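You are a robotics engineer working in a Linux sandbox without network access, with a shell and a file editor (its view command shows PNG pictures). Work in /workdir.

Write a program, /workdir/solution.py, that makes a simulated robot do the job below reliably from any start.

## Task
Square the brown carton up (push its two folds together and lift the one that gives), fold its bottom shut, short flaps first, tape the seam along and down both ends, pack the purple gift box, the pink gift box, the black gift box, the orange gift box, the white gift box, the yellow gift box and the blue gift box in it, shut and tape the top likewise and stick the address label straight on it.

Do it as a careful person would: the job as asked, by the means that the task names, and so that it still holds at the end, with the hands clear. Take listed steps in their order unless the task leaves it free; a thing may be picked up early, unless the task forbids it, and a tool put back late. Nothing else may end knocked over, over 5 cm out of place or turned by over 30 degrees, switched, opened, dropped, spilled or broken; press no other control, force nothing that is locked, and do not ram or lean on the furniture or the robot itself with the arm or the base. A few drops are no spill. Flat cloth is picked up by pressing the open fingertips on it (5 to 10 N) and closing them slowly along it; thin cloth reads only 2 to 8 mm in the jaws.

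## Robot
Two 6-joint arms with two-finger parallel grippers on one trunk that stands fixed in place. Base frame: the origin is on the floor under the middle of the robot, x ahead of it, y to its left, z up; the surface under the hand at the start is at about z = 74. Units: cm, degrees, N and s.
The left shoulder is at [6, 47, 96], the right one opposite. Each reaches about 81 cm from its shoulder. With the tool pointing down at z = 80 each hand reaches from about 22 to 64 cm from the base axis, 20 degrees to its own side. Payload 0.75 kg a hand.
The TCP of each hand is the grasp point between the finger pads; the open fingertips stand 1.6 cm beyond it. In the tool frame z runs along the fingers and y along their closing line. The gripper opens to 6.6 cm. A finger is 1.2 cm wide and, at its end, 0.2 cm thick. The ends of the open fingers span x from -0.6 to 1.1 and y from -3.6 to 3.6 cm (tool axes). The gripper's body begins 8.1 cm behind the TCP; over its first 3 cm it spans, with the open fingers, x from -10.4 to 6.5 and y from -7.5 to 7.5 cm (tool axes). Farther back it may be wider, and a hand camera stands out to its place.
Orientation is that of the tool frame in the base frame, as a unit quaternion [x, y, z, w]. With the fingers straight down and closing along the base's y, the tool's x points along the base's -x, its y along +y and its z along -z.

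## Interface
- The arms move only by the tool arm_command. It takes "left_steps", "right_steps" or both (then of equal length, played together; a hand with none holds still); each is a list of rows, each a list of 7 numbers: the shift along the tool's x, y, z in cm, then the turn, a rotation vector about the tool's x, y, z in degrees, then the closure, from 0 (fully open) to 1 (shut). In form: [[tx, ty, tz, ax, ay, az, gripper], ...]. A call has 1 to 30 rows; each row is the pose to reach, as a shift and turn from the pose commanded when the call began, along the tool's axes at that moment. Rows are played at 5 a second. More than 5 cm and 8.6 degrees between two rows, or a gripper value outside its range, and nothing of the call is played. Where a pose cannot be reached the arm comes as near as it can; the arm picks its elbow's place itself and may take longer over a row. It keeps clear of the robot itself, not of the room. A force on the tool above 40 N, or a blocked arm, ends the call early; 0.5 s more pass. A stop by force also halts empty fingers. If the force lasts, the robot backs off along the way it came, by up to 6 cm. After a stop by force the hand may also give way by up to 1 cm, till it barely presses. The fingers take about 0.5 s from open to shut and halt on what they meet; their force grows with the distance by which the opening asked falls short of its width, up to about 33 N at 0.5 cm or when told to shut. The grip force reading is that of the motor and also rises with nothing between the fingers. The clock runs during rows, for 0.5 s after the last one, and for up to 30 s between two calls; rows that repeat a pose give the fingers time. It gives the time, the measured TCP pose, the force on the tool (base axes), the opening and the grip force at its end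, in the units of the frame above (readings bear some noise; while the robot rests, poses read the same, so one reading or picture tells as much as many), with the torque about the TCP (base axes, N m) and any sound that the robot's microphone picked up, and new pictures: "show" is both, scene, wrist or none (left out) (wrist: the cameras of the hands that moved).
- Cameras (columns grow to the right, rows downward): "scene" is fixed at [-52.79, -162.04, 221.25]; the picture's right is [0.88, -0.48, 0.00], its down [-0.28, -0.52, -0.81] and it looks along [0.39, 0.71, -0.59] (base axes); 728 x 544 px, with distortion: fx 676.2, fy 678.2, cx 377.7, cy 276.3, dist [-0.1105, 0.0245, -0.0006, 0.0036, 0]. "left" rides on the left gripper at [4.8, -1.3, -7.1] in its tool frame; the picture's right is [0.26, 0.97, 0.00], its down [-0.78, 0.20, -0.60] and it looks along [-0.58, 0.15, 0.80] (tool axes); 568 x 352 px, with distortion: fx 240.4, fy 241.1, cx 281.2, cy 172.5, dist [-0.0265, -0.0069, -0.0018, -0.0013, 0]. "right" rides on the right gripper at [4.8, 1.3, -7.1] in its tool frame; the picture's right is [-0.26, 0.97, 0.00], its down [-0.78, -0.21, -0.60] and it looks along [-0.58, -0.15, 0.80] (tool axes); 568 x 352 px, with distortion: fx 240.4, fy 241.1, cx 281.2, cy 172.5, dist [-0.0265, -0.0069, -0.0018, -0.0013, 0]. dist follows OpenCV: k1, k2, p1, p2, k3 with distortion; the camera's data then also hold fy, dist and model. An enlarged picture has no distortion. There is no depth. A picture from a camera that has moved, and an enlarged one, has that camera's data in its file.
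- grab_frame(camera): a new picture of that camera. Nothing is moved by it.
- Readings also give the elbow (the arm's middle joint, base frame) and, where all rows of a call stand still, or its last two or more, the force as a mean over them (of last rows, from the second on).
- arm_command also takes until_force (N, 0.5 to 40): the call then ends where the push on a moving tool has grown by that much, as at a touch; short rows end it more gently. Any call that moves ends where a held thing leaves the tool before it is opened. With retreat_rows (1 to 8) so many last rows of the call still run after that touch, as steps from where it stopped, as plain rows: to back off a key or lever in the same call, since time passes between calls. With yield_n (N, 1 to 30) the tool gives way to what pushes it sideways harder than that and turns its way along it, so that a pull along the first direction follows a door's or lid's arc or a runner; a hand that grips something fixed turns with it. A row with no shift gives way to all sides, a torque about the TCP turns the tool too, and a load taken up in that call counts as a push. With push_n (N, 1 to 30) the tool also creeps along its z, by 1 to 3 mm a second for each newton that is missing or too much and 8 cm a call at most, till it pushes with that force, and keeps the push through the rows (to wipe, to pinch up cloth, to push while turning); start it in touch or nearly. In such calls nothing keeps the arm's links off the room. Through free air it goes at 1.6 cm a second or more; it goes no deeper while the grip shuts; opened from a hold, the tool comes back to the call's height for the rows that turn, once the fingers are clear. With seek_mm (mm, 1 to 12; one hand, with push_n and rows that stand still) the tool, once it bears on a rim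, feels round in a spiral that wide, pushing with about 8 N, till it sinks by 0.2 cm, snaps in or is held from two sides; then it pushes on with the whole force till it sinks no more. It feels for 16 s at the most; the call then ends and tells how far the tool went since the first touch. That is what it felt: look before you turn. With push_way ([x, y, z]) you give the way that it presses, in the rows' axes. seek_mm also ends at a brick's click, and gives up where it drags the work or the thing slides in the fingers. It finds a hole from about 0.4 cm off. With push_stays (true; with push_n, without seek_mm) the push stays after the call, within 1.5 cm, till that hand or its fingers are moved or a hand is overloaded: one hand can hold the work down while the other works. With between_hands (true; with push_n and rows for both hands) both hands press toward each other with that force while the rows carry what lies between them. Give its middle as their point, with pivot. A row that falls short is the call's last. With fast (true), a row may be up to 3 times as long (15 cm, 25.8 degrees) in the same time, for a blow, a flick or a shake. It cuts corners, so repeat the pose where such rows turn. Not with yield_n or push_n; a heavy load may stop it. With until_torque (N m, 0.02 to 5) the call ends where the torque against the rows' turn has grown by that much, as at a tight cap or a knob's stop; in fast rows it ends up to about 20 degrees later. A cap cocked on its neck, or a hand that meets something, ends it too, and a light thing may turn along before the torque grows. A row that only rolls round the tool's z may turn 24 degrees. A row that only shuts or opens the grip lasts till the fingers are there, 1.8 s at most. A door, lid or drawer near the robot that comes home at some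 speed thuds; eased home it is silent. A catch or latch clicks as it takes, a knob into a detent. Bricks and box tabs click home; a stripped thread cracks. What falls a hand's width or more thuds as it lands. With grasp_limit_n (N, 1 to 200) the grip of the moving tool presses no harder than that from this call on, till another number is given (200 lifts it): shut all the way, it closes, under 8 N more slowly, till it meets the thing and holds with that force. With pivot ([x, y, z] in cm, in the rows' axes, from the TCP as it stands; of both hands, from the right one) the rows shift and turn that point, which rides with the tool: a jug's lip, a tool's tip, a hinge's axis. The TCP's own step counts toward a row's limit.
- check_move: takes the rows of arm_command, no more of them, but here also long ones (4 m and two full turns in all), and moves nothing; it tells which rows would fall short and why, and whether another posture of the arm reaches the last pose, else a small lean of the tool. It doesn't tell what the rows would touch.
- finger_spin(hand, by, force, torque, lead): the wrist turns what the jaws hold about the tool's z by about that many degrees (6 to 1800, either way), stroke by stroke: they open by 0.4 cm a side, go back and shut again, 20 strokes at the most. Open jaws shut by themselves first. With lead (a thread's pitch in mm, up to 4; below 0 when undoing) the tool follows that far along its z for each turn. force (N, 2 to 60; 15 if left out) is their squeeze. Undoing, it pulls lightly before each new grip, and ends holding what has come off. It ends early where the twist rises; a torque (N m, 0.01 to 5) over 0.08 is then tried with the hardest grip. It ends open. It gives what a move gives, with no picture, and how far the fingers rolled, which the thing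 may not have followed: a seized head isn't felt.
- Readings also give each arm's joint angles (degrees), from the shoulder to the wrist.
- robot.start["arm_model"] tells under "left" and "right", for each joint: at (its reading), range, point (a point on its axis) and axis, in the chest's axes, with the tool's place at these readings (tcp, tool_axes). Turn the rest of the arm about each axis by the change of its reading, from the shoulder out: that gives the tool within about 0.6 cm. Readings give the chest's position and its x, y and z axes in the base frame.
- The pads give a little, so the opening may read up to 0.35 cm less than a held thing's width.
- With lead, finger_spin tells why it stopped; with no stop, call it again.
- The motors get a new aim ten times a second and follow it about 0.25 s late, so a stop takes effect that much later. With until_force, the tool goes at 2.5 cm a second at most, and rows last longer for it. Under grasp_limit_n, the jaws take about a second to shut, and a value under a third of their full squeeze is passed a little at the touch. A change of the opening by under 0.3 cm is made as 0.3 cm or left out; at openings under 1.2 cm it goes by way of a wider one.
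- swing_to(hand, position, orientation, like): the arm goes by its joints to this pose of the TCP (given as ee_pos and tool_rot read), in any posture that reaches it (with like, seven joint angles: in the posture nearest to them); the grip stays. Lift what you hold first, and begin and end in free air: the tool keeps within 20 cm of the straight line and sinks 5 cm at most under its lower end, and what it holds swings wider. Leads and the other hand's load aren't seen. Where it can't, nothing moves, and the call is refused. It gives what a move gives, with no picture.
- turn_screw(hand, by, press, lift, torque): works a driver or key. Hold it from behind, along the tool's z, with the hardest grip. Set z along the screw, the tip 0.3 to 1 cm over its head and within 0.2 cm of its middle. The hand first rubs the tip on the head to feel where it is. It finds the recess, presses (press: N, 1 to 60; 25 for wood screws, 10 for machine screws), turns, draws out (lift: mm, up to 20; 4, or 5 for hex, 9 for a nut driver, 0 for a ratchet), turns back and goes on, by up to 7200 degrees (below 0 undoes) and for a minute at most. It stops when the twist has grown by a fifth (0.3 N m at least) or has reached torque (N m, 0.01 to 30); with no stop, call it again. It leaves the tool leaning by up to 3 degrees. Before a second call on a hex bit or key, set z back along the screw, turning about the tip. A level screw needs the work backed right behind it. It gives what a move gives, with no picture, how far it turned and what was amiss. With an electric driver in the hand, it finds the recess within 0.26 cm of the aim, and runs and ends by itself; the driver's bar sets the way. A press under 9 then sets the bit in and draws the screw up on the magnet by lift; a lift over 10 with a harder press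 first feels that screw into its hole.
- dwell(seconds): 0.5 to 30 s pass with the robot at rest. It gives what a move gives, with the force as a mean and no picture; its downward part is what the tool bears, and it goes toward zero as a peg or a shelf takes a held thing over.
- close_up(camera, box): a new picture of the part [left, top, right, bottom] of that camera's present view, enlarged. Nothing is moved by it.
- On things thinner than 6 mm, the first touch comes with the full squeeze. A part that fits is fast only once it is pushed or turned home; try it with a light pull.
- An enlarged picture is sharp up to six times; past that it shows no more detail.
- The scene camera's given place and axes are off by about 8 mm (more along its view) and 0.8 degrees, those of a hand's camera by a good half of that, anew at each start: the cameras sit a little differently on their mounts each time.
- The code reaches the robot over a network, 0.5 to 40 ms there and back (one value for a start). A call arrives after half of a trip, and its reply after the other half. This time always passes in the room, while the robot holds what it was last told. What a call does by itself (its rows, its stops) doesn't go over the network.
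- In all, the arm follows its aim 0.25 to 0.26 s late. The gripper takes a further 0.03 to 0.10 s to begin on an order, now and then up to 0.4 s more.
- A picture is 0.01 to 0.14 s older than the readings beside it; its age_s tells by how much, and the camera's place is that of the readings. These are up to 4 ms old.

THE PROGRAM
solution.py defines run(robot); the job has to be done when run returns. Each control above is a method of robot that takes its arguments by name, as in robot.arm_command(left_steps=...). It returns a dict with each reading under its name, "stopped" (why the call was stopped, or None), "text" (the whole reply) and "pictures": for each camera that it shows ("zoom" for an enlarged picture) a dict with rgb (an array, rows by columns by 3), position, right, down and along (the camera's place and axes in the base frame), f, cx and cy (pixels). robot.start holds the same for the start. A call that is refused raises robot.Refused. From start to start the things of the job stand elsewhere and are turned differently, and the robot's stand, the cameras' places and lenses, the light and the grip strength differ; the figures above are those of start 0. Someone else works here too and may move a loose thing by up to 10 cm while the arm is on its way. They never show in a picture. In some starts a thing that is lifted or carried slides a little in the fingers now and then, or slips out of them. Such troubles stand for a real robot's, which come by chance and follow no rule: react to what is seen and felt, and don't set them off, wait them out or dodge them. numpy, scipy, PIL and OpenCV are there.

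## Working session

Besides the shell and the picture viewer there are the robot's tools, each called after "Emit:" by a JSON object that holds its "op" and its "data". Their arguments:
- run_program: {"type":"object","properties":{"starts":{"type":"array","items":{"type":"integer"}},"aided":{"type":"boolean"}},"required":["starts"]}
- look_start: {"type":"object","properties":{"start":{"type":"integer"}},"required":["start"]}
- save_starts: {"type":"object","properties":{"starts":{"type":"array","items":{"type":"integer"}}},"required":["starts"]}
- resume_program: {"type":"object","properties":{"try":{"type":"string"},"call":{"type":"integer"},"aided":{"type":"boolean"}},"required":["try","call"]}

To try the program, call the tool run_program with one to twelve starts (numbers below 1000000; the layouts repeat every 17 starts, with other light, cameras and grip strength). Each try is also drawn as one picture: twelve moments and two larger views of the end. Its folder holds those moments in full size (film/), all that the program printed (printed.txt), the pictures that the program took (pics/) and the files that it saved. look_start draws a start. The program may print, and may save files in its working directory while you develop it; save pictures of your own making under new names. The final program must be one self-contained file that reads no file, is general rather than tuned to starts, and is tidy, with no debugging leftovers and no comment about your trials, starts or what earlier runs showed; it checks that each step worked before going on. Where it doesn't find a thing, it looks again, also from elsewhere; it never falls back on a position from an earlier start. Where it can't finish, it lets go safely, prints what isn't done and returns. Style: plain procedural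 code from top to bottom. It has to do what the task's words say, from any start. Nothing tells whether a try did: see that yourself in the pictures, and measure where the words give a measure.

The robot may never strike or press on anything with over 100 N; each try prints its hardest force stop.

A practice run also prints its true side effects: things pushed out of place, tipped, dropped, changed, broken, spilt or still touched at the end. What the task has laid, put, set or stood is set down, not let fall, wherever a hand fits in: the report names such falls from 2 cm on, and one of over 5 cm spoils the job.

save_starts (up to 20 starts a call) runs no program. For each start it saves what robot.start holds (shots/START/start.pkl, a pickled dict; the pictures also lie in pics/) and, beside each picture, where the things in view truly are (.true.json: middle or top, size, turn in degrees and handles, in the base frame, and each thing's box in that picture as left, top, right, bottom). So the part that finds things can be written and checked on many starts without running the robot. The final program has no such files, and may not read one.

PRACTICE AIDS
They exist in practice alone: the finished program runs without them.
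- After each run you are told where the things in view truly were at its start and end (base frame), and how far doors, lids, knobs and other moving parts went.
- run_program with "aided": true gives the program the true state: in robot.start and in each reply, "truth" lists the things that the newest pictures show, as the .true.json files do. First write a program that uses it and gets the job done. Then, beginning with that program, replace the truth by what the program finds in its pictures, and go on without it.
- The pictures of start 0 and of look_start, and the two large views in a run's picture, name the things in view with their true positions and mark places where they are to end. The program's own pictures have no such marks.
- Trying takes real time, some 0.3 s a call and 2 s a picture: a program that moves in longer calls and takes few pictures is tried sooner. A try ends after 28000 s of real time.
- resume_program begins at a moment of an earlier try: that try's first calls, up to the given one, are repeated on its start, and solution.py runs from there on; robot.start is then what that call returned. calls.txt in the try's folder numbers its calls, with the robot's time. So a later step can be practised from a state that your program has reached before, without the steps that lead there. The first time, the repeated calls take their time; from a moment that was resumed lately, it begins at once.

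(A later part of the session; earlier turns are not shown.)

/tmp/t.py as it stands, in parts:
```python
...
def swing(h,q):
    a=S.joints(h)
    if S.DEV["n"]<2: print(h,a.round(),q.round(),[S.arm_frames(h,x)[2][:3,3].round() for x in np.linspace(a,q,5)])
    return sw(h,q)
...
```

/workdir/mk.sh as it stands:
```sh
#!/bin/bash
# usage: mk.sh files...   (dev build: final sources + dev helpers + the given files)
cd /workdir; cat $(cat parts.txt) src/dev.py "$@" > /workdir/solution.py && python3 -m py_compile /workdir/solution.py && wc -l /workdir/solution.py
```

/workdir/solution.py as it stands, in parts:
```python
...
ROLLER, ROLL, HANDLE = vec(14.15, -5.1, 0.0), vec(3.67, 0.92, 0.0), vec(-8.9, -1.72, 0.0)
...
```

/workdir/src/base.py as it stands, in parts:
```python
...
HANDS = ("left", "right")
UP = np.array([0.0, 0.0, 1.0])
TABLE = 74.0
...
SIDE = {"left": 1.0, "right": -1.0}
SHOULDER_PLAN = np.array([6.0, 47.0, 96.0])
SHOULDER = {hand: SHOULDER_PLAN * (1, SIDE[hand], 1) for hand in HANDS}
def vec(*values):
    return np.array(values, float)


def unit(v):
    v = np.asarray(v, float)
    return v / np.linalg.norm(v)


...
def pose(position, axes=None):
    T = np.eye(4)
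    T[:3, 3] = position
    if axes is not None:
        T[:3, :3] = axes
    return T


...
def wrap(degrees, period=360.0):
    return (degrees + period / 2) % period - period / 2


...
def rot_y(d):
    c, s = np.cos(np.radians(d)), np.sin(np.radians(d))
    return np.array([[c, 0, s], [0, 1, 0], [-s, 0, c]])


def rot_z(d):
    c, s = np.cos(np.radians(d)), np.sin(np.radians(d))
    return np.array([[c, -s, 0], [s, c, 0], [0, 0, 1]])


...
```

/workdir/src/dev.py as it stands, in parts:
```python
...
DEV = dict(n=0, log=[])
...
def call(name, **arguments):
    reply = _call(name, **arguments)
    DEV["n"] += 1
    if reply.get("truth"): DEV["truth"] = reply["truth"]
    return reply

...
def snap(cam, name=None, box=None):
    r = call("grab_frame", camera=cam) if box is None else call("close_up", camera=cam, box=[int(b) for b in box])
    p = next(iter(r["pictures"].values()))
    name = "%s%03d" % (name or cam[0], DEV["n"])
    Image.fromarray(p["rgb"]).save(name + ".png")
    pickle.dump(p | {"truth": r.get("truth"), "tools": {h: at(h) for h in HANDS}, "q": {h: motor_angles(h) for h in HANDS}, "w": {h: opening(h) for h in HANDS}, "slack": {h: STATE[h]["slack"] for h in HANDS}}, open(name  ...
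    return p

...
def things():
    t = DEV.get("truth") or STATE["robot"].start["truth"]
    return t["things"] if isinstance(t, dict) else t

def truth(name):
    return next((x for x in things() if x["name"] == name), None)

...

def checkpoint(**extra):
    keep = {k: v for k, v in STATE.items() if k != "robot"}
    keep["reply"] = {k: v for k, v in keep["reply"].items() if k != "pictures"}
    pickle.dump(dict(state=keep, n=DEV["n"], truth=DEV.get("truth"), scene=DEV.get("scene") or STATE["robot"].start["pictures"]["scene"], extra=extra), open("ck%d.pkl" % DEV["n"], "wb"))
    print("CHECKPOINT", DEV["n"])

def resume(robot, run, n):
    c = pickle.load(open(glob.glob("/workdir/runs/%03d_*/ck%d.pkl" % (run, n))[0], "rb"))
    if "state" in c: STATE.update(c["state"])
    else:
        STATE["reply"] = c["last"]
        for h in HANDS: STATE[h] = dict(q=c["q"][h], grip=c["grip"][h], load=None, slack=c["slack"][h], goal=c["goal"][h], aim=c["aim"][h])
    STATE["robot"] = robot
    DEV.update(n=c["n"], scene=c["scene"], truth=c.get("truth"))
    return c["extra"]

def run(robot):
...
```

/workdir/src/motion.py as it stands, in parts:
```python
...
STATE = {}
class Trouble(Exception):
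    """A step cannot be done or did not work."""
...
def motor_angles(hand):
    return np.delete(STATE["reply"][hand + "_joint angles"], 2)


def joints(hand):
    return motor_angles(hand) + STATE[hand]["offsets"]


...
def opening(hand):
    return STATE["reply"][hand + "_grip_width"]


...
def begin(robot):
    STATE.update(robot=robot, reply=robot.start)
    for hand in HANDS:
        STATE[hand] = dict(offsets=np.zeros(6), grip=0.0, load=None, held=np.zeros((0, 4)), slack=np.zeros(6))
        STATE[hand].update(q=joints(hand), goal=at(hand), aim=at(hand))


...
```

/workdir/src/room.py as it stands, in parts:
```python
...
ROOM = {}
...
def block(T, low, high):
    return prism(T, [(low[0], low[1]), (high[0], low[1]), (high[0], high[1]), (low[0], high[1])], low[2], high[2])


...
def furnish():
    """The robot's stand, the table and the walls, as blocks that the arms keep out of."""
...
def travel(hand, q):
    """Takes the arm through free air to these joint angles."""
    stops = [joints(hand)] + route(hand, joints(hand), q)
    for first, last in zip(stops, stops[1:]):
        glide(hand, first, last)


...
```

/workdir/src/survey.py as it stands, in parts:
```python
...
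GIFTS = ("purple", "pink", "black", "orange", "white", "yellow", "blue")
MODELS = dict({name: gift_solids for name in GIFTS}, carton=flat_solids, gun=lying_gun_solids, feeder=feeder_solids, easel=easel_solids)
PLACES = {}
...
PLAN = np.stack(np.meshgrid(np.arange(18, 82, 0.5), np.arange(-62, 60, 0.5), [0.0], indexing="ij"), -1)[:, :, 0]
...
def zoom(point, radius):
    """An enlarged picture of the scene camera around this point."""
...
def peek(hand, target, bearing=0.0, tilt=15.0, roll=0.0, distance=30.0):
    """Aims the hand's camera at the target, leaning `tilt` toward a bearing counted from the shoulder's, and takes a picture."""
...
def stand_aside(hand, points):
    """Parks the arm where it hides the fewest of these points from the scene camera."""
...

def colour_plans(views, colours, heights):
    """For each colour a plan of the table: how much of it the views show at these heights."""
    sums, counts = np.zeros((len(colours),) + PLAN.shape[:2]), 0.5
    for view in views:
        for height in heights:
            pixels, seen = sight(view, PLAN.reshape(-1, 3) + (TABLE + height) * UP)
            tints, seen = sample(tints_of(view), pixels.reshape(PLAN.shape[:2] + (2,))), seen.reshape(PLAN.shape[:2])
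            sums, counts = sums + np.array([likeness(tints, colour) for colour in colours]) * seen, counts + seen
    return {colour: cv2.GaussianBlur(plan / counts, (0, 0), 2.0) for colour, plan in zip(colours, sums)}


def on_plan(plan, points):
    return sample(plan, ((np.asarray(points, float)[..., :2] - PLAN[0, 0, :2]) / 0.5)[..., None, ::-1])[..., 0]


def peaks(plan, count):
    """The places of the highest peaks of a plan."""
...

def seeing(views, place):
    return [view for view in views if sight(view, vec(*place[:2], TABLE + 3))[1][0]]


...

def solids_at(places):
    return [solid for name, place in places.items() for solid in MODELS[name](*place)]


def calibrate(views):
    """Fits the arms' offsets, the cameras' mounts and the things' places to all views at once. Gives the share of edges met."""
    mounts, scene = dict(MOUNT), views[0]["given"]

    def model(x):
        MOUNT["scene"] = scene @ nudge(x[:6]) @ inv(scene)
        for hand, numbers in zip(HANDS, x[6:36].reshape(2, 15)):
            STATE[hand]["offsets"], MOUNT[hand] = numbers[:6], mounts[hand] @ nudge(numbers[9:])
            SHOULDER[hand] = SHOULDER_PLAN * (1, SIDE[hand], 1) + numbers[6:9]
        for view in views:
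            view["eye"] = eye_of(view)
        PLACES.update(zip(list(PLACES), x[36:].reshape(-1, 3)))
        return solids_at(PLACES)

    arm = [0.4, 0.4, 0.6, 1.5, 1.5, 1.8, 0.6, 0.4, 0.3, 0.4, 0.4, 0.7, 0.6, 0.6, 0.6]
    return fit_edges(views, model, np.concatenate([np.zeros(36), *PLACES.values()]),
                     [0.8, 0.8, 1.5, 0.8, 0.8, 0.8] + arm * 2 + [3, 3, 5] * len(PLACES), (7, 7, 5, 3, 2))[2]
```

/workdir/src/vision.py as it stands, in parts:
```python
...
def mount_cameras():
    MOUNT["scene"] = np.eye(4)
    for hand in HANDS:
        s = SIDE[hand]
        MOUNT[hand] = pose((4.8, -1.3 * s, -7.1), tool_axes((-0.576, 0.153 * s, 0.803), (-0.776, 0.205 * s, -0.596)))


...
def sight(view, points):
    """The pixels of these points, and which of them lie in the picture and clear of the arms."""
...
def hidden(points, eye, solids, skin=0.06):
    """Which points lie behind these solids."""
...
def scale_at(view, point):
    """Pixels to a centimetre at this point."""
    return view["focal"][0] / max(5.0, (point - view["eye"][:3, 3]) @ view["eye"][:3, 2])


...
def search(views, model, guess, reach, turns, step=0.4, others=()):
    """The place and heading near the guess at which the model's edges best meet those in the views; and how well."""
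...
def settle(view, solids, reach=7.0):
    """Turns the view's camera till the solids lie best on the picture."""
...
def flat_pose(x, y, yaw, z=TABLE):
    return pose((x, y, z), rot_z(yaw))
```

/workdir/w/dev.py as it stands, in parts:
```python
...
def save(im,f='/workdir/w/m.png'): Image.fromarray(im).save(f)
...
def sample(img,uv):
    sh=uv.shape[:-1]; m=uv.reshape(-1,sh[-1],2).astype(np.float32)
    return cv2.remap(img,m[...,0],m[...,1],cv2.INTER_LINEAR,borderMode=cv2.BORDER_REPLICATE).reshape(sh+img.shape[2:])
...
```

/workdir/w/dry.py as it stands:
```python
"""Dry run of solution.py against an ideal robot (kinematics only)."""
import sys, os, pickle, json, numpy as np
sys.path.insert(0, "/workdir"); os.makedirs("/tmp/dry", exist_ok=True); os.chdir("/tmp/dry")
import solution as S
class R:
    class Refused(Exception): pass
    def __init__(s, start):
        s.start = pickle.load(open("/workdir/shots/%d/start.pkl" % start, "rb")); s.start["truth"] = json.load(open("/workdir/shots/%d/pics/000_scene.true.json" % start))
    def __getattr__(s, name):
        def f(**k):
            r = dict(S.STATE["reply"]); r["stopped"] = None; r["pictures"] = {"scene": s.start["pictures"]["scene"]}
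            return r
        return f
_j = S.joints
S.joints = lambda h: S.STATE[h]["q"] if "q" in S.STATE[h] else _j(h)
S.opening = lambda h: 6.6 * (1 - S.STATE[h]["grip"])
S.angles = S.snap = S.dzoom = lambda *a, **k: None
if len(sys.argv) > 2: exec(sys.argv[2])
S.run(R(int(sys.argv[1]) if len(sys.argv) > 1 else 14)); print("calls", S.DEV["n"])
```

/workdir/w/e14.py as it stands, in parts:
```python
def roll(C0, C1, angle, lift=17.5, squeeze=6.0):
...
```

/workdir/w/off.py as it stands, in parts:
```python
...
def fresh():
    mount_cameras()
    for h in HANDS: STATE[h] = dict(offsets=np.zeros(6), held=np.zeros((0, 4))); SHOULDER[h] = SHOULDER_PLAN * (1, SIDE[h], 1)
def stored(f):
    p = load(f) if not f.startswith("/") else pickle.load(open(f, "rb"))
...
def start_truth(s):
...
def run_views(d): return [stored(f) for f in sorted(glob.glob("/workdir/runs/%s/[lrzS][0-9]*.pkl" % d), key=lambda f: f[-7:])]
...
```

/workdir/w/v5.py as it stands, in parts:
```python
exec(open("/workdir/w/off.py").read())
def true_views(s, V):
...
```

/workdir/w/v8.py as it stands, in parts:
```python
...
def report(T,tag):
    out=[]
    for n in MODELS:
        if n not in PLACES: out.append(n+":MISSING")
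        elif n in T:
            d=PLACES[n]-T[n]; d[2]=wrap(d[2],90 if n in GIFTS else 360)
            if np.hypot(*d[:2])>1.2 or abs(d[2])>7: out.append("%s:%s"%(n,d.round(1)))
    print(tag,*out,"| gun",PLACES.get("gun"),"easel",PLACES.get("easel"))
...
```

```bash
cd /workdir && python3 - <<'E'
s=open("src/survey.py").read()
s=s.replace('''def colour_plans(views, colours, heights):''','''def colour_plans(views, colours, heights, others=()):''')
s=s.replace('''            pixels, seen = sight(view, PLAN.reshape(-1, 3) + (TABLE + height) * UP)
''','''            points = PLAN.reshape(-1, 3) + (TABLE + height) * UP
            pixels, seen = sight(view, points)
            seen[seen] = ~hidden(points[seen], view["eye"][:3, 3], others, skin=-0.7)
''')
a=s.index("def seeing"); b=s.index("def solids_at")
s=s[:a]+'''def seeing(views, place, others=()):
    """The views that show this place best."""
    point = vec(*place[:2], TABLE + 3.5)
    views = [view for view in views if sight(view, point)[1][0] and not hidden(point[None], view["eye"][:3, 3], others)[0]]
    return sorted(views, key=lambda view: -scale_at(view, point) * unit(view["eye"][:3, 3] - point)[2])[:5]


def find_gifts(views, names, others, within=True):
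    """The places of those of these gift boxes that show clearly, within a part of the plan."""
    plans, spots = colour_plans(views, names, (1.0, 2.3, 3.6), others), []
    for name in names:
        contrast = (plans[name] - 0.8 * cv2.GaussianBlur(plans[name], (0, 0), 9.0)) * within
        spots += [spot for spot in peaks(contrast, 4) if all(np.linalg.norm(spot - known) > 2 for known in spots)]
    boxes = [search(seeing(views, spot, others), gift_solids, spot, 2.0, range(0, 90, 9), 0.4, others)
             for spot in spots if seeing(views, spot, others)]
    merits = [(score + 0.5 * on_plan(plans[name], place), name, place) for place, score in boxes for name in names
              if score > 0.3 and on_plan(plans[name], place) > 0.15]
    found = {}
    for _, name, place in sorted(merits, key=lambda item: -item[0]):
        if name not in found and all(np.hypot(*(place - known)[:2]) > 4.5 for known in found.values()):
            found[name] = place
    return found


def find_by_colour(views, model, patches, heights, others, within=True):
    """The place of a thing that has these coloured patches (colour, x, y) on it, or None."""
    plans, yaws = colour_plans(views, sorted({patch[0] for patch in patches}), heights, others), np.arange(-180, 180, 10)
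    maps = np.array([np.mean([on_plan(plans[colour], PLAN + rot_z(yaw) @ (x, y, 0)) for colour, x, y in patches], 0) for yaw in yaws])
    best = None, 0.3
    for spot in peaks(maps.max(0) * within, 3):
        merits = np.array([on_plan(plan, spot) for plan in maps])
        for yaw in yaws[(merits >= np.maximum(np.roll(merits, 1), np.roll(merits, -1))) & (merits > 0.7 * merits.max())]:
            if seeing(views, spot, others):
                found = search(seeing(views, spot, others), model, vec(*spot[:2], yaw), 2.5, range(-15, 16, 3), 0.5, others)
                best = max(best, found, key=lambda item: item[1])
    return best[0]


def find_by_outline(views, model, guess, reach, turns, others):
    """The place of a large thing, or None."""
    rough = search(views[:1] + seeing(views[1:], guess)[:3], model, guess, reach, range(-turns, turns + 1, 3), 1.0, others)[0]
    place, score = search(views, model, rough, 1.6, range(-3, 4), 0.4, others)
    return place if score > 0.03 else None


def find_gun(views, others, within=True):
    patches = [("red", x, HANDLE[1]) for x in (-13, -9, -5)] + [("red", *ROLL[:2]), ("orange", 8.2, 1), ("orange", 3.7, 5.4)]
    return find_by_colour(views, lying_gun_solids, patches, (3.0, 4.2), others, within)


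def find_feeder(views, others, within=True):
    patches = [("white", x, y) for x in (-2.6, 2.6) for y in (-7, -2.5, 2)] + [("black", -4.9, 1), ("black", 4.9, 1), ("black", 0, 4.5)]
    return find_by_colour(views, feeder_solids, patches, (7.4,), others, within)


def find_things(views):
    """Notes the places of the things that show, the large ones first, since they hide the others."""
    PLACES.clear()
    for name, find in (("easel", lambda others: find_by_outline(views, easel_solids, vec(69, -4, 0), 15, 24, others)),
                       ("gun", lambda others: find_gun(views, others)), ("feeder", lambda others: find_feeder(views, others))):
        place = find(solids_at(PLACES))
        if place is not None:
            PLACES[name] = place
    PLACES.update(find_gifts(views, GIFTS, solids_at(PLACES)))
    place = find_by_outline(views, flat_solids, vec(40, 7, -85), 16, 36, solids_at(PLACES))
    if place is not None:
        PLACES["carton"] = place


'''+s[b:]
s=s.replace('''    return sample(plan, ((np.asarray(points, float)[..., :2] - PLAN[0, 0, :2]) / 0.5)[..., None, ::-1])[..., 0]''','''    cells = (points[..., 1::-1] - PLAN[0, 0, 1::-1]) / 0.5
    return sample(plan, cells) if points.ndim > 1 else sample(plan, cells[None])[0]''')
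s+='''

def note(name, place):
    """Notes where a thing is, for the eyes and for the arms."""
    PLACES[name] = place
    ROOM[name] = MODELS[name](*place)
    if name == "gun":
        T = flat_pose(*place)
        ROOM[name] = [block(T, (-15.4, -3, 0), (-2, -0.4, 4.6)), block(T, (-2, -4.6, 0), (9.2, 6.4, 5.6)), block(T, (9, -6.4, 0), (15.4, -0.5, 5.6))]


def survey():
    """Looks at the table from many sides, finds everything and learns how the arms and cameras are off."""
    ROOM["unseen"] = [block(np.eye(4), (10, -90, 70), (90, 60, TABLE + 8)), block(pose((57, 0, TABLE), rot_y(26)), (0, -38, 0), (20, 28, 32))]
    for hand in HANDS:
        stand_aside(hand, PLAN[10:110:8, 15:-15:8].reshape(-1, 3) + TABLE * UP)
    views = [view_of(call("grab_frame", camera="scene")["pictures"]["scene"])]
    views += [zoom(vec(x, y, TABLE + 2), 23) for x, y in ((42, 35), (42, 0), (50, -38))]
    find_things(views)
    styles = ((0, 5, 0), (0, 25, -60), (70, 35, 70), (150, 25, 100), (-60, 30, 20), (-70, 30, -100), (0, 25, 0), (100, 35, -70))
    spots = dict(left=((30, 36), (50, 42), (36, 28), (42, 32), (52, 18), (40, 10), (38, 0), (34, 14)),
                 right=((32, -46), (62, -42), (44, -42), (48, -46), (56, -18), (42, -14), (38, -4), (36, -20)))
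    for hand in HANDS:
        park = joints(hand)
        for spot, style in zip(spots[hand], styles):
            views.append(peek(hand, vec(*spot, TABLE + 2), *style))
            settle(views[-1], solids_at(PLACES))
        travel(hand, park)
    find_things(views)
    share = calibrate(views)
    for spot in ((26, 25), (26, -35), (60, 45), (68, -45), (56, 5), (26, 2), (40, 50), (42, -55)):
        if len(PLACES) < len(MODELS):
            hand = HANDS[spot[1] < 0]
            views.append(peek(hand, vec(*spot, TABLE + 2), distance=28))
            find_things(views)
            share = calibrate(views)
    if len(PLACES) < len(MODELS) or share < 0.4:
        raise Trouble("could not make out the %s" % ", ".join(name for name in MODELS if name not in PLACES))
    del ROOM["unseen"]
    for name, place in PLACES.items():
        note(name, place)
    for hand in HANDS:
        swing(hand, joints(hand))
'''
s=s.replace('''    mounts, scene = dict(MOUNT), views[0]["given"]
''','''    mount_cameras()
    mounts, scene = dict(MOUNT), views[0]["given"]
''')
open("src/survey.py","w").write(s)
s=open("src/dev.py").read()
s=s.replace('''def checkpoint(''','''_view_of = view_of
def view_of(picture, hand=None):
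    v = _view_of(picture, hand)
    name = "%s%03d" % (hand[0] if hand else "S" if "dist" in picture and np.any(picture["dist"]) else "z", DEV["n"])
    if "robot" in STATE and DEV.get("save", True):
        pickle.dump(picture | {"truth": DEV.get("truth"), "q": {h: motor_angles(h) for h in HANDS}, "w": {h: opening(h) for h in HANDS}, "cal": calib()}, open(name + ".pkl", "wb"))
        Image.fromarray(picture["rgb"]).save(name + ".png")
    v["file"] = name
    return v

def calib():
    return copy.deepcopy(dict(mount=MOUNT, shoulder=SHOULDER, offsets={h: STATE[h]["offsets"] for h in HANDS}, places=PLACES, room=ROOM, held={h: STATE[h]["held"] for h in HANDS}))

def versus():
    """Found places against the truth."""
    T = {t["name"]: t for t in things()}; out = []
    for n, p in PLACES.items():
        t = next((t for k, t in T.items() if "yaw" in t and "centre" in t and (k == "brown carton" if n == "carton" else n + " gift" in k if n in GIFTS else k.endswith(n))), None)
        if t: out.append("%s %.1f %.1f %.0f" % (n[:3], p[0] - t["centre"][0], p[1] - t["centre"][1], wrap(p[2] - t["yaw"], 90 if n in GIFTS else 360)))
    print("   vs truth:", "; ".join(out))

def checkpoint(''')
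s=s.replace("extra=extra), open(","extra=extra, cal=calib()), open(")
s=s.replace('''    STATE["robot"] = robot
''','''    STATE["robot"] = robot
    if "cal" in c:
        for d, k in ((MOUNT, "mount"), (SHOULDER, "shoulder"), (PLACES, "places"), (ROOM, "room")): d.update(c["cal"][k])
''')
open("src/dev.py","w").write(s)
E
cat > w/e42.py <<'E'

def trial(robot):
    begin(robot); mount_cameras(); furnish()
    STATE["scene"] = view_of(robot.start["pictures"]["scene"])
    survey(); snap("scene", "S"); versus(); checkpoint()
E
cat > w/v9.py <<'E'
exec(open("/workdir/w/off.py").read())
import time
def report(T,tag):
    out=[]
    for n in MODELS:
        if n not in PLACES: out.append(n+":MISSING")
        elif n in T:
            d=PLACES[n]-T[n]; d[2]=wrap(d[2],90 if n in GIFTS else 360)
            if np.hypot(*d[:2])>lim or abs(d[2])>7: out.append("%s:%s"%(n,d.round(1)))
    print(tag,*out)
for d in sys.argv[1:]:
    s=int(d.split("start")[1]); fresh(); V=run_views(d); T=start_truth(s); t=time.time()
    Z=[v for v in V if v["file"][0]=="S"][-1:] if d<"073" else [v for v in V if v["file"][0]=="S"][1:2]
    Z+=[v for v in V if v["file"][0]=="z"][:3]; W=[v for v in V if v["hand"]]; W=W[::2] if d<"073" else W[:16]
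    lim=4; find_things(Z); report(T,"%s scene %.0fs"%(d,time.time()-t))
    for v in W: settle(v,solids_at(PLACES))
    find_things(Z+W); report(T,"   all %.0fs"%(time.time()-t))
    lim=0.7; sh=calibrate(Z+W); report(T,"   cal %.0fs %.2f"%(time.time()-t,sh))
    print("     ",*[np.r_[STATE[h]["offsets"],SHOULDER[h]-SHOULDER_PLAN*(1,SIDE[h],1),MOUNT[h][:3,3]-(4.8,-1.3*SIDE[h],-7.1)].round(1).tolist() for h in HANDS])
E
python3 w/v9.py 072_start12 072_start16 071_start4; ./mk.sh w/e42.py; python3 w/dry.py 9 "S.look=lambda h:None; S.zoom=lambda *a:None; S.settle=S.find_things=lambda *a:None; S.calibrate=lambda v:1" | grep -v '^ *$'
```

```text
072_start12 scene 4s black:MISSING white:[ 43.3 -19.5  17. ]
   all 17s
   cal 19s 0.71 carton:[3.1 0.1 0.4]
      [0.2, 0.6, -0.7, -1.3, 0.4, 0.7, -0.6, -0.1, -0.1, -0.4, 0.1, 0.5] [-0.3, 0.0, -0.1, 0.1, 1.2, 2.8, -0.1, -0.1, 0.0, 0.4, 0.3, -0.9]
072_start16 scene 4s white:[-22.1 -10.4  44. ] yellow:MISSING
   all 15s pink:MISSING black:MISSING white:[-48.   37.9 -28. ] feeder:MISSING
   cal 17s 0.78 purple:[ 0.7 -0.3 -0.5] pink:MISSING black:MISSING orange:[ 0.7 -0.3 -0.2] white:[-47.8  38.9 -34.4] carton:[ 0.6 -0.4 -0.8] feeder:MISSING
      [0.2, 0.2, -0.4, 0.2, -2.1, 1.7, -0.2, -0.2, 0.1, -0.0, -0.2, -0.3] [-0.2, -0.2, -0.2, -0.7, 1.0, 1.1, 0.3, -0.1, -0.3, -0.6, -0.6, 0.5]
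071_start4 scene 4s yellow:MISSING feeder:MISSING
   all 16s white:MISSING yellow:MISSING
   cal 17s 0.81 white:MISSING yellow:MISSING
      [0.1, 0.3, -0.7, -0.3, -0.2, -0.3, -0.4, -0.0, -0.1, -0.3, -0.0, 0.2] [-0.5, -0.0, 0.3, 1.4, 0.4, 1.4, 0.3, -0.1, 0.0, -0.5, 0.4, -0.3]
1085 /workdir/solution.py
TROUBLE 29 could not make out the purple, pink, black, orange, white, yellow, blue, carton, gun, feeder, easel
calls 29
```

```bash
cd /workdir; ls; cat parts.txt; wc -l src/*.py; cat src/base.py src/motion.py
```

```text
__pycache__
lp.sh
mk.sh
parts.txt
pics
pm.sh
runs
shots
solution.py
src
start0
w
src/base.py src/motion.py src/room.py src/vision.py src/shapes.py src/survey.py
  114 src/base.py
  106 src/dev.py
  189 src/motion.py
  126 src/motion0.py
  216 src/motion1.py
  148 src/room.py
   40 src/shapes.py
  236 src/survey.py
  247 src/vision.py
 1422 total
import numpy as np
import cv2
from scipy.spatial.transform import Rotation

HANDS = ("left", "right")
UP = np.array([0.0, 0.0, 1.0])
TABLE = 74.0
UPPER_ARM, FOREARM, HAND_LENGTH, ELBOW_OFFSET = 30.6, 30.0, 20.0, 11.27
JOINT_LOW = np.array([-175.0, -104.0, 2.0, -175.0, -105.0, -175.0])
JOINT_HIGH = np.array([175.0, 70.0, 178.0, 175.0, 126.0, 175.0])
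SIDE = {"left": 1.0, "right": -1.0}
SHOULDER_PLAN = np.array([6.0, 47.0, 96.0])
SHOULDER = {hand: SHOULDER_PLAN * (1, SIDE[hand], 1) for hand in HANDS}


def vec(*values):
    return np.array(values, float)


def unit(v):
    v = np.asarray(v, float)
    return v / np.linalg.norm(v)


def turn(axis, degrees):
    return Rotation.from_rotvec(unit(axis) * np.radians(degrees)).as_matrix()


def pose(position, axes=None):
    T = np.eye(4)
    T[:3, 3] = position
    if axes is not None:
        T[:3, :3] = axes
    return T


def inv(T):
    return pose(-T[:3, :3].T @ T[:3, 3], T[:3, :3].T)


def apply(T, points):
    return np.asarray(points, float) @ T[:3, :3].T + T[:3, 3]


def rotvec(R):
    return np.degrees(Rotation.from_matrix(R).as_rotvec())


def from_rotvec(v):
    return Rotation.from_rotvec(np.radians(v)).as_matrix()


def tool_axes(along, closing):
    """Tool frame with the fingers along `along`, closing as near to `closing` as can be."""
    z = unit(along)
    y = unit(np.asarray(closing, float) - z * np.dot(closing, z))
    return np.column_stack([np.cross(y, z), y, z])


def heading(degrees):
    return vec(np.cos(np.radians(degrees)), np.sin(np.radians(degrees)), 0.0)


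def wrap(degrees, period=360.0):
    return (degrees + period / 2) % period - period / 2


def blend(A, B, t):
    return pose(A[:3, 3] + t * (B[:3, 3] - A[:3, 3]),
                A[:3, :3] @ from_rotvec(t * rotvec(A[:3, :3].T @ B[:3, :3])))


def rot_y(d):
    c, s = np.cos(np.radians(d)), np.sin(np.radians(d))
    return np.array([[c, 0, s], [0, 1, 0], [-s, 0, c]])


def rot_z(d):
    c, s = np.cos(np.radians(d)), np.sin(np.radians(d))
    return np.array([[c, -s, 0], [s, c, 0], [0, 0, 1]])


def arm_frames(hand, q):
    """Elbow, wrist and tool pose for the six joint angles."""
    s = SIDE[hand]
    waist = rot_z(-s * q[0])
    elbow = SHOULDER[hand] + waist @ rot_y(q[1] + ELBOW_OFFSET) @ UP * UPPER_ARM
    fore = waist @ rot_y(q[1] + q[2])
    wrist = elbow + fore @ UP * FOREARM
    axes = fore @ rot_z(-s * q[3]) @ rot_y(q[4]) @ rot_z(-s * q[5])
    return elbow, wrist, pose(wrist + axes[:, 2] * HAND_LENGTH, axes)


def arm_postures(hand, T):
    """Both wrist postures (elbow up) that give this tool pose, each with its margin to the joint limits."""
    s = SIDE[hand]
    w = T[:3, 3] - T[:3, 2] * HAND_LENGTH - SHOULDER[hand]
    reach = np.linalg.norm(w)
    cosine = (reach ** 2 - UPPER_ARM ** 2 - FOREARM ** 2) / (2 * UPPER_ARM * FOREARM)
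    if abs(cosine) > 1:
        return []
    bend = np.arccos(cosine)
    upper = np.degrees(np.arctan2(np.hypot(w[0], w[1]), w[2])
                       - np.arctan2(FOREARM * np.sin(bend), UPPER_ARM + FOREARM * cosine))
    q = [-s * np.degrees(np.arctan2(w[1], w[0])), upper - ELBOW_OFFSET, np.degrees(bend) + ELBOW_OFFSET]
    M = (rot_z(-s * q[0]) @ rot_y(q[1] + q[2])).T @ T[:3, :3]
    pitch = np.degrees(np.arccos(np.clip(M[2, 2], -1, 1)))
    first, last = np.degrees(np.arctan2(M[1, 2], M[0, 2])), np.degrees(np.arctan2(M[2, 1], -M[2, 0]))
    out = []
    for a, b, c in ((first, pitch, last), (wrap(first + 180), -pitch, wrap(last + 180))):
        full = np.array(q + [-s * a, b, -s * c])
        margin = min((full - JOINT_LOW).min(), (JOINT_HIGH - full).min(), np.degrees(bend) - 10)
        out.append((full, margin))
    return out


# ---------------------------------------------------------------- arms

FRICTION = vec(0.12, 0.35, 0.37, 0.12, 0.16, 0.23)
SAG_GAIN = vec(0.0, 0.155, 0.08, 0.8, 0.4, 1.0)
SAG_BIAS = vec(0.0, 0.15, 0.0, 0.0, 0.0, 0.0)
GIVE = vec(1.0, 0.3, 0.45, 3.0, 1.5, 3.0)
TIP = vec(0.25, 0.0, 1.6)
STATE = {}


class Trouble(Exception):
    """A step cannot be done or did not work."""


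def joint_lines(hand, q):
    """The six joint axes, a point on each, and the tool pose."""
    elbow, wrist, T = arm_frames(hand, q)
    s = SIDE[hand]
    waist = rot_z(-s * q[0])
    fore = waist @ rot_y(q[1] + q[2])
    axes = np.array([-s * UP, waist[:, 1], waist[:, 1], -s * fore[:, 2],
                     (fore @ rot_z(-s * q[3]))[:, 1], -s * T[:3, 2]])
    return axes, np.array([SHOULDER[hand], SHOULDER[hand], elbow, wrist, wrist, wrist]), T


def torques(axes, points, place, force):
    return (np.cross((place - points) / 100, force) * axes).sum(1)


def lead(hand, q, slack, press):
    """By how much the joints' aim must lead them, against weight, friction and what the tool presses on."""
    axes, points, T = joint_lines(hand, q)
    weight = np.zeros(6)
    for kg, centre, joints in ((0.8, 0.3 * points[1] + 0.7 * points[2], 2), (0.75, 0.4 * points[2] + 0.6 * points[3], 3),
                               (0.9, apply(T, (-1, 0, -13)), 6)):
        weight[:joints] += torques(axes, points, centre, -9.81 * kg * UP)[:joints]
    sag = SAG_BIAS + SAG_GAIN * weight
    friction = FRICTION + vec(0, 0.53 * abs(sag[1]), 0, 0, 0, 0)
    loads = [load for load in (STATE[hand]["load"], press) if load is not None]
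    return friction * slack - sag + GIVE * sum(torques(axes, points, apply(T, p), f) for p, f in loads)


def motor_angles(hand):
    return np.delete(STATE["reply"][hand + "_joint angles"], 2)


def joints(hand):
    return motor_angles(hand) + STATE[hand]["offsets"]


def at(hand):
    return arm_frames(hand, joints(hand))[2]


def motor_pose(hand, q):
    """The pose that the robot has to be given for these joint angles."""
    return shifted(arm_frames(hand, q - STATE[hand]["offsets"])[2], SHOULDER_PLAN * (1, SIDE[hand], 1) - SHOULDER[hand])


def opening(hand):
    return STATE["reply"][hand + "_grip_width"]


def goal(hand):
    return STATE[hand]["goal"]


def shifted(T, shift):
    return pose(T[:3, 3] + shift, T[:3, :3])


def lag(hand, point=TIP):
    return apply(at(hand), point) - apply(goal(hand), point)


def put(point, place, axes):
    """The tool pose with these axes that brings this point of the tool to that place."""
    return pose(np.asarray(place, float) - axes @ np.asarray(point, float), axes)


def lean(direction, degrees):
    return -UP * np.cos(np.radians(degrees)) + unit(direction) * np.sin(np.radians(degrees))


def posture(hand, T, near):
    """The joint angles for this pose that lie nearest to `near`, and their margin to the limits."""
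    postures = arm_postures(hand, T)
    if not postures:
        return near, -99.0
    return min(postures, key=lambda p: np.abs(p[0] - near).sum())


def call(name, **arguments):
    reply = getattr(STATE["robot"], name)(**arguments)
    if "left_ee_pos" in reply:
        STATE["reply"] = reply
    return reply


def begin(robot):
    STATE.update(robot=robot, reply=robot.start)
    for hand in HANDS:
        STATE[hand] = dict(offsets=np.zeros(6), grip=0.0, load=None, held=np.zeros((0, 4)), slack=np.zeros(6))
        STATE[hand].update(q=joints(hand), goal=at(hand), aim=at(hand))


def swing(hand, q):
    """Goes straight by the joints to these angles; it also puts the known aim in step with the robot's."""
    arm = STATE[hand]
    slack = np.clip((q - joints(hand)) / 0.5, -1, 1)
    aimed = q + lead(hand, q, slack, None)
    aim = motor_pose(hand, aimed)
    reply = call("swing_to", hand=hand, position=aim[:3, 3].tolist(), like=np.insert(aimed - arm["offsets"], 2, 0.0).tolist(),
                 orientation=Rotation.from_matrix(aim[:3, :3]).as_quat().tolist())
    arm.update(goal=arm_frames(hand, q)[2], q=q, slack=slack, aim=aim)
    return not reply["stopped"]


def steps_needed(starts, ends, cm, degrees):
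    steps = [inv(A) @ B for A, B in zip(starts, ends)]
    longest = max(max(np.linalg.norm(s[:3, 3]) / cm, np.linalg.norm(rotvec(s[:3, :3])) / degrees) for s in steps)
    return max(1, int(np.ceil(longest - 1e-6)))


def next_row(hand, last, T, press):
    q, margin = posture(hand, T, last["q"])
    if margin < -3:
        raise Trouble("the %s hand cannot reach %s" % (hand, T[:3, 3].round()))
    slack = np.clip(last["slack"] + (q - last["q"]) / 0.15, -1, 1)
    return dict(goal=T, q=q, slack=slack, aim=motor_pose(hand, q + lead(hand, q, slack, press)))


def plan_rows(ways, cm, degrees, press):
    """Cuts the hands' ways into short rows that are played together."""
    rows = [{hand: STATE[hand] for hand in ways}]
    for k in range(max(len(way) for way in ways.values())):
        starts = {hand: rows[-1][hand]["goal"] for hand in ways}
        ends = {hand: way[min(k, len(way) - 1)] for hand, way in ways.items()}
        count = steps_needed(starts.values(), ends.values(), cm, degrees)
        for i in range(count):
            last, row = rows[-1], {}
            for hand in ways:
                pressing = press[hand][k] if isinstance(press.get(hand), list) else press.get(hand)
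                row[hand] = next_row(hand, last[hand], blend(starts[hand], ends[hand], (i + 1) / count), pressing)
            parts = steps_needed([last[hand]["aim"] for hand in ways], [row[hand]["aim"] for hand in ways], 4.8, 8.3)
            rows += [{hand: dict(row[hand], aim=blend(last[hand]["aim"], row[hand]["aim"], (j + 1) / parts)) for hand in ways}
                     for j in range(parts)]
    return rows[1:]


def move(left=None, right=None, cm=3.0, degrees=6.5, press=None, hold=0, **options):
    """Takes the hands through poses in straight lines. `press` gives, by hand, a point of the tool and its force."""
    ways = {hand: way if isinstance(way, list) else [way] for hand, way in zip(HANDS, (left, right)) if way is not None}
    rows = plan_rows(ways, cm, degrees, press or {})
    rows += rows[-1:] * hold
    for first in range(0, len(rows), 30):
        part, steps = rows[first:first + 30], {}
        for hand in ways:
            relative = [inv(STATE[hand]["aim"]) @ row[hand]["aim"] for row in part]
            steps[hand + "_steps"] = [[*T[:3, 3].tolist(), *rotvec(T[:3, :3]).tolist(), STATE[hand]["grip"]] for T in relative]
        reply = call("arm_command", **steps, **options)
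        for hand in ways:
            STATE[hand].update(part[-1][hand])
        if reply["stopped"]:
            print("stopped:", reply["stopped"])
            for hand in ways:
                swing(hand, joints(hand))
            return False
    return True


def fingers(hand, closure, rows=3, **options):
    STATE[hand]["grip"] = closure
    call("arm_command", **{hand + "_steps": [[0, 0, 0, 0, 0, 0, closure]] * rows}, **options)


def follow(hand, way):
    """For each posture that the way can begin in: the joint angles all along it, and their least margin to the limits."""
    for q, margin in arm_postures(hand, way[0]):
        postures = [q]
        for A, B in zip(way, way[1:]):
            count = steps_needed([A], [B], 3.0, 6.0) if margin > 0 else 0
            for i in range(count):
                q, room = posture(hand, blend(A, B, (i + 1) / count), postures[-1])
                margin = min(margin, room, 40 - np.abs(q - postures[-1]).max())
                postures.append(q)
        yield postures, margin
```

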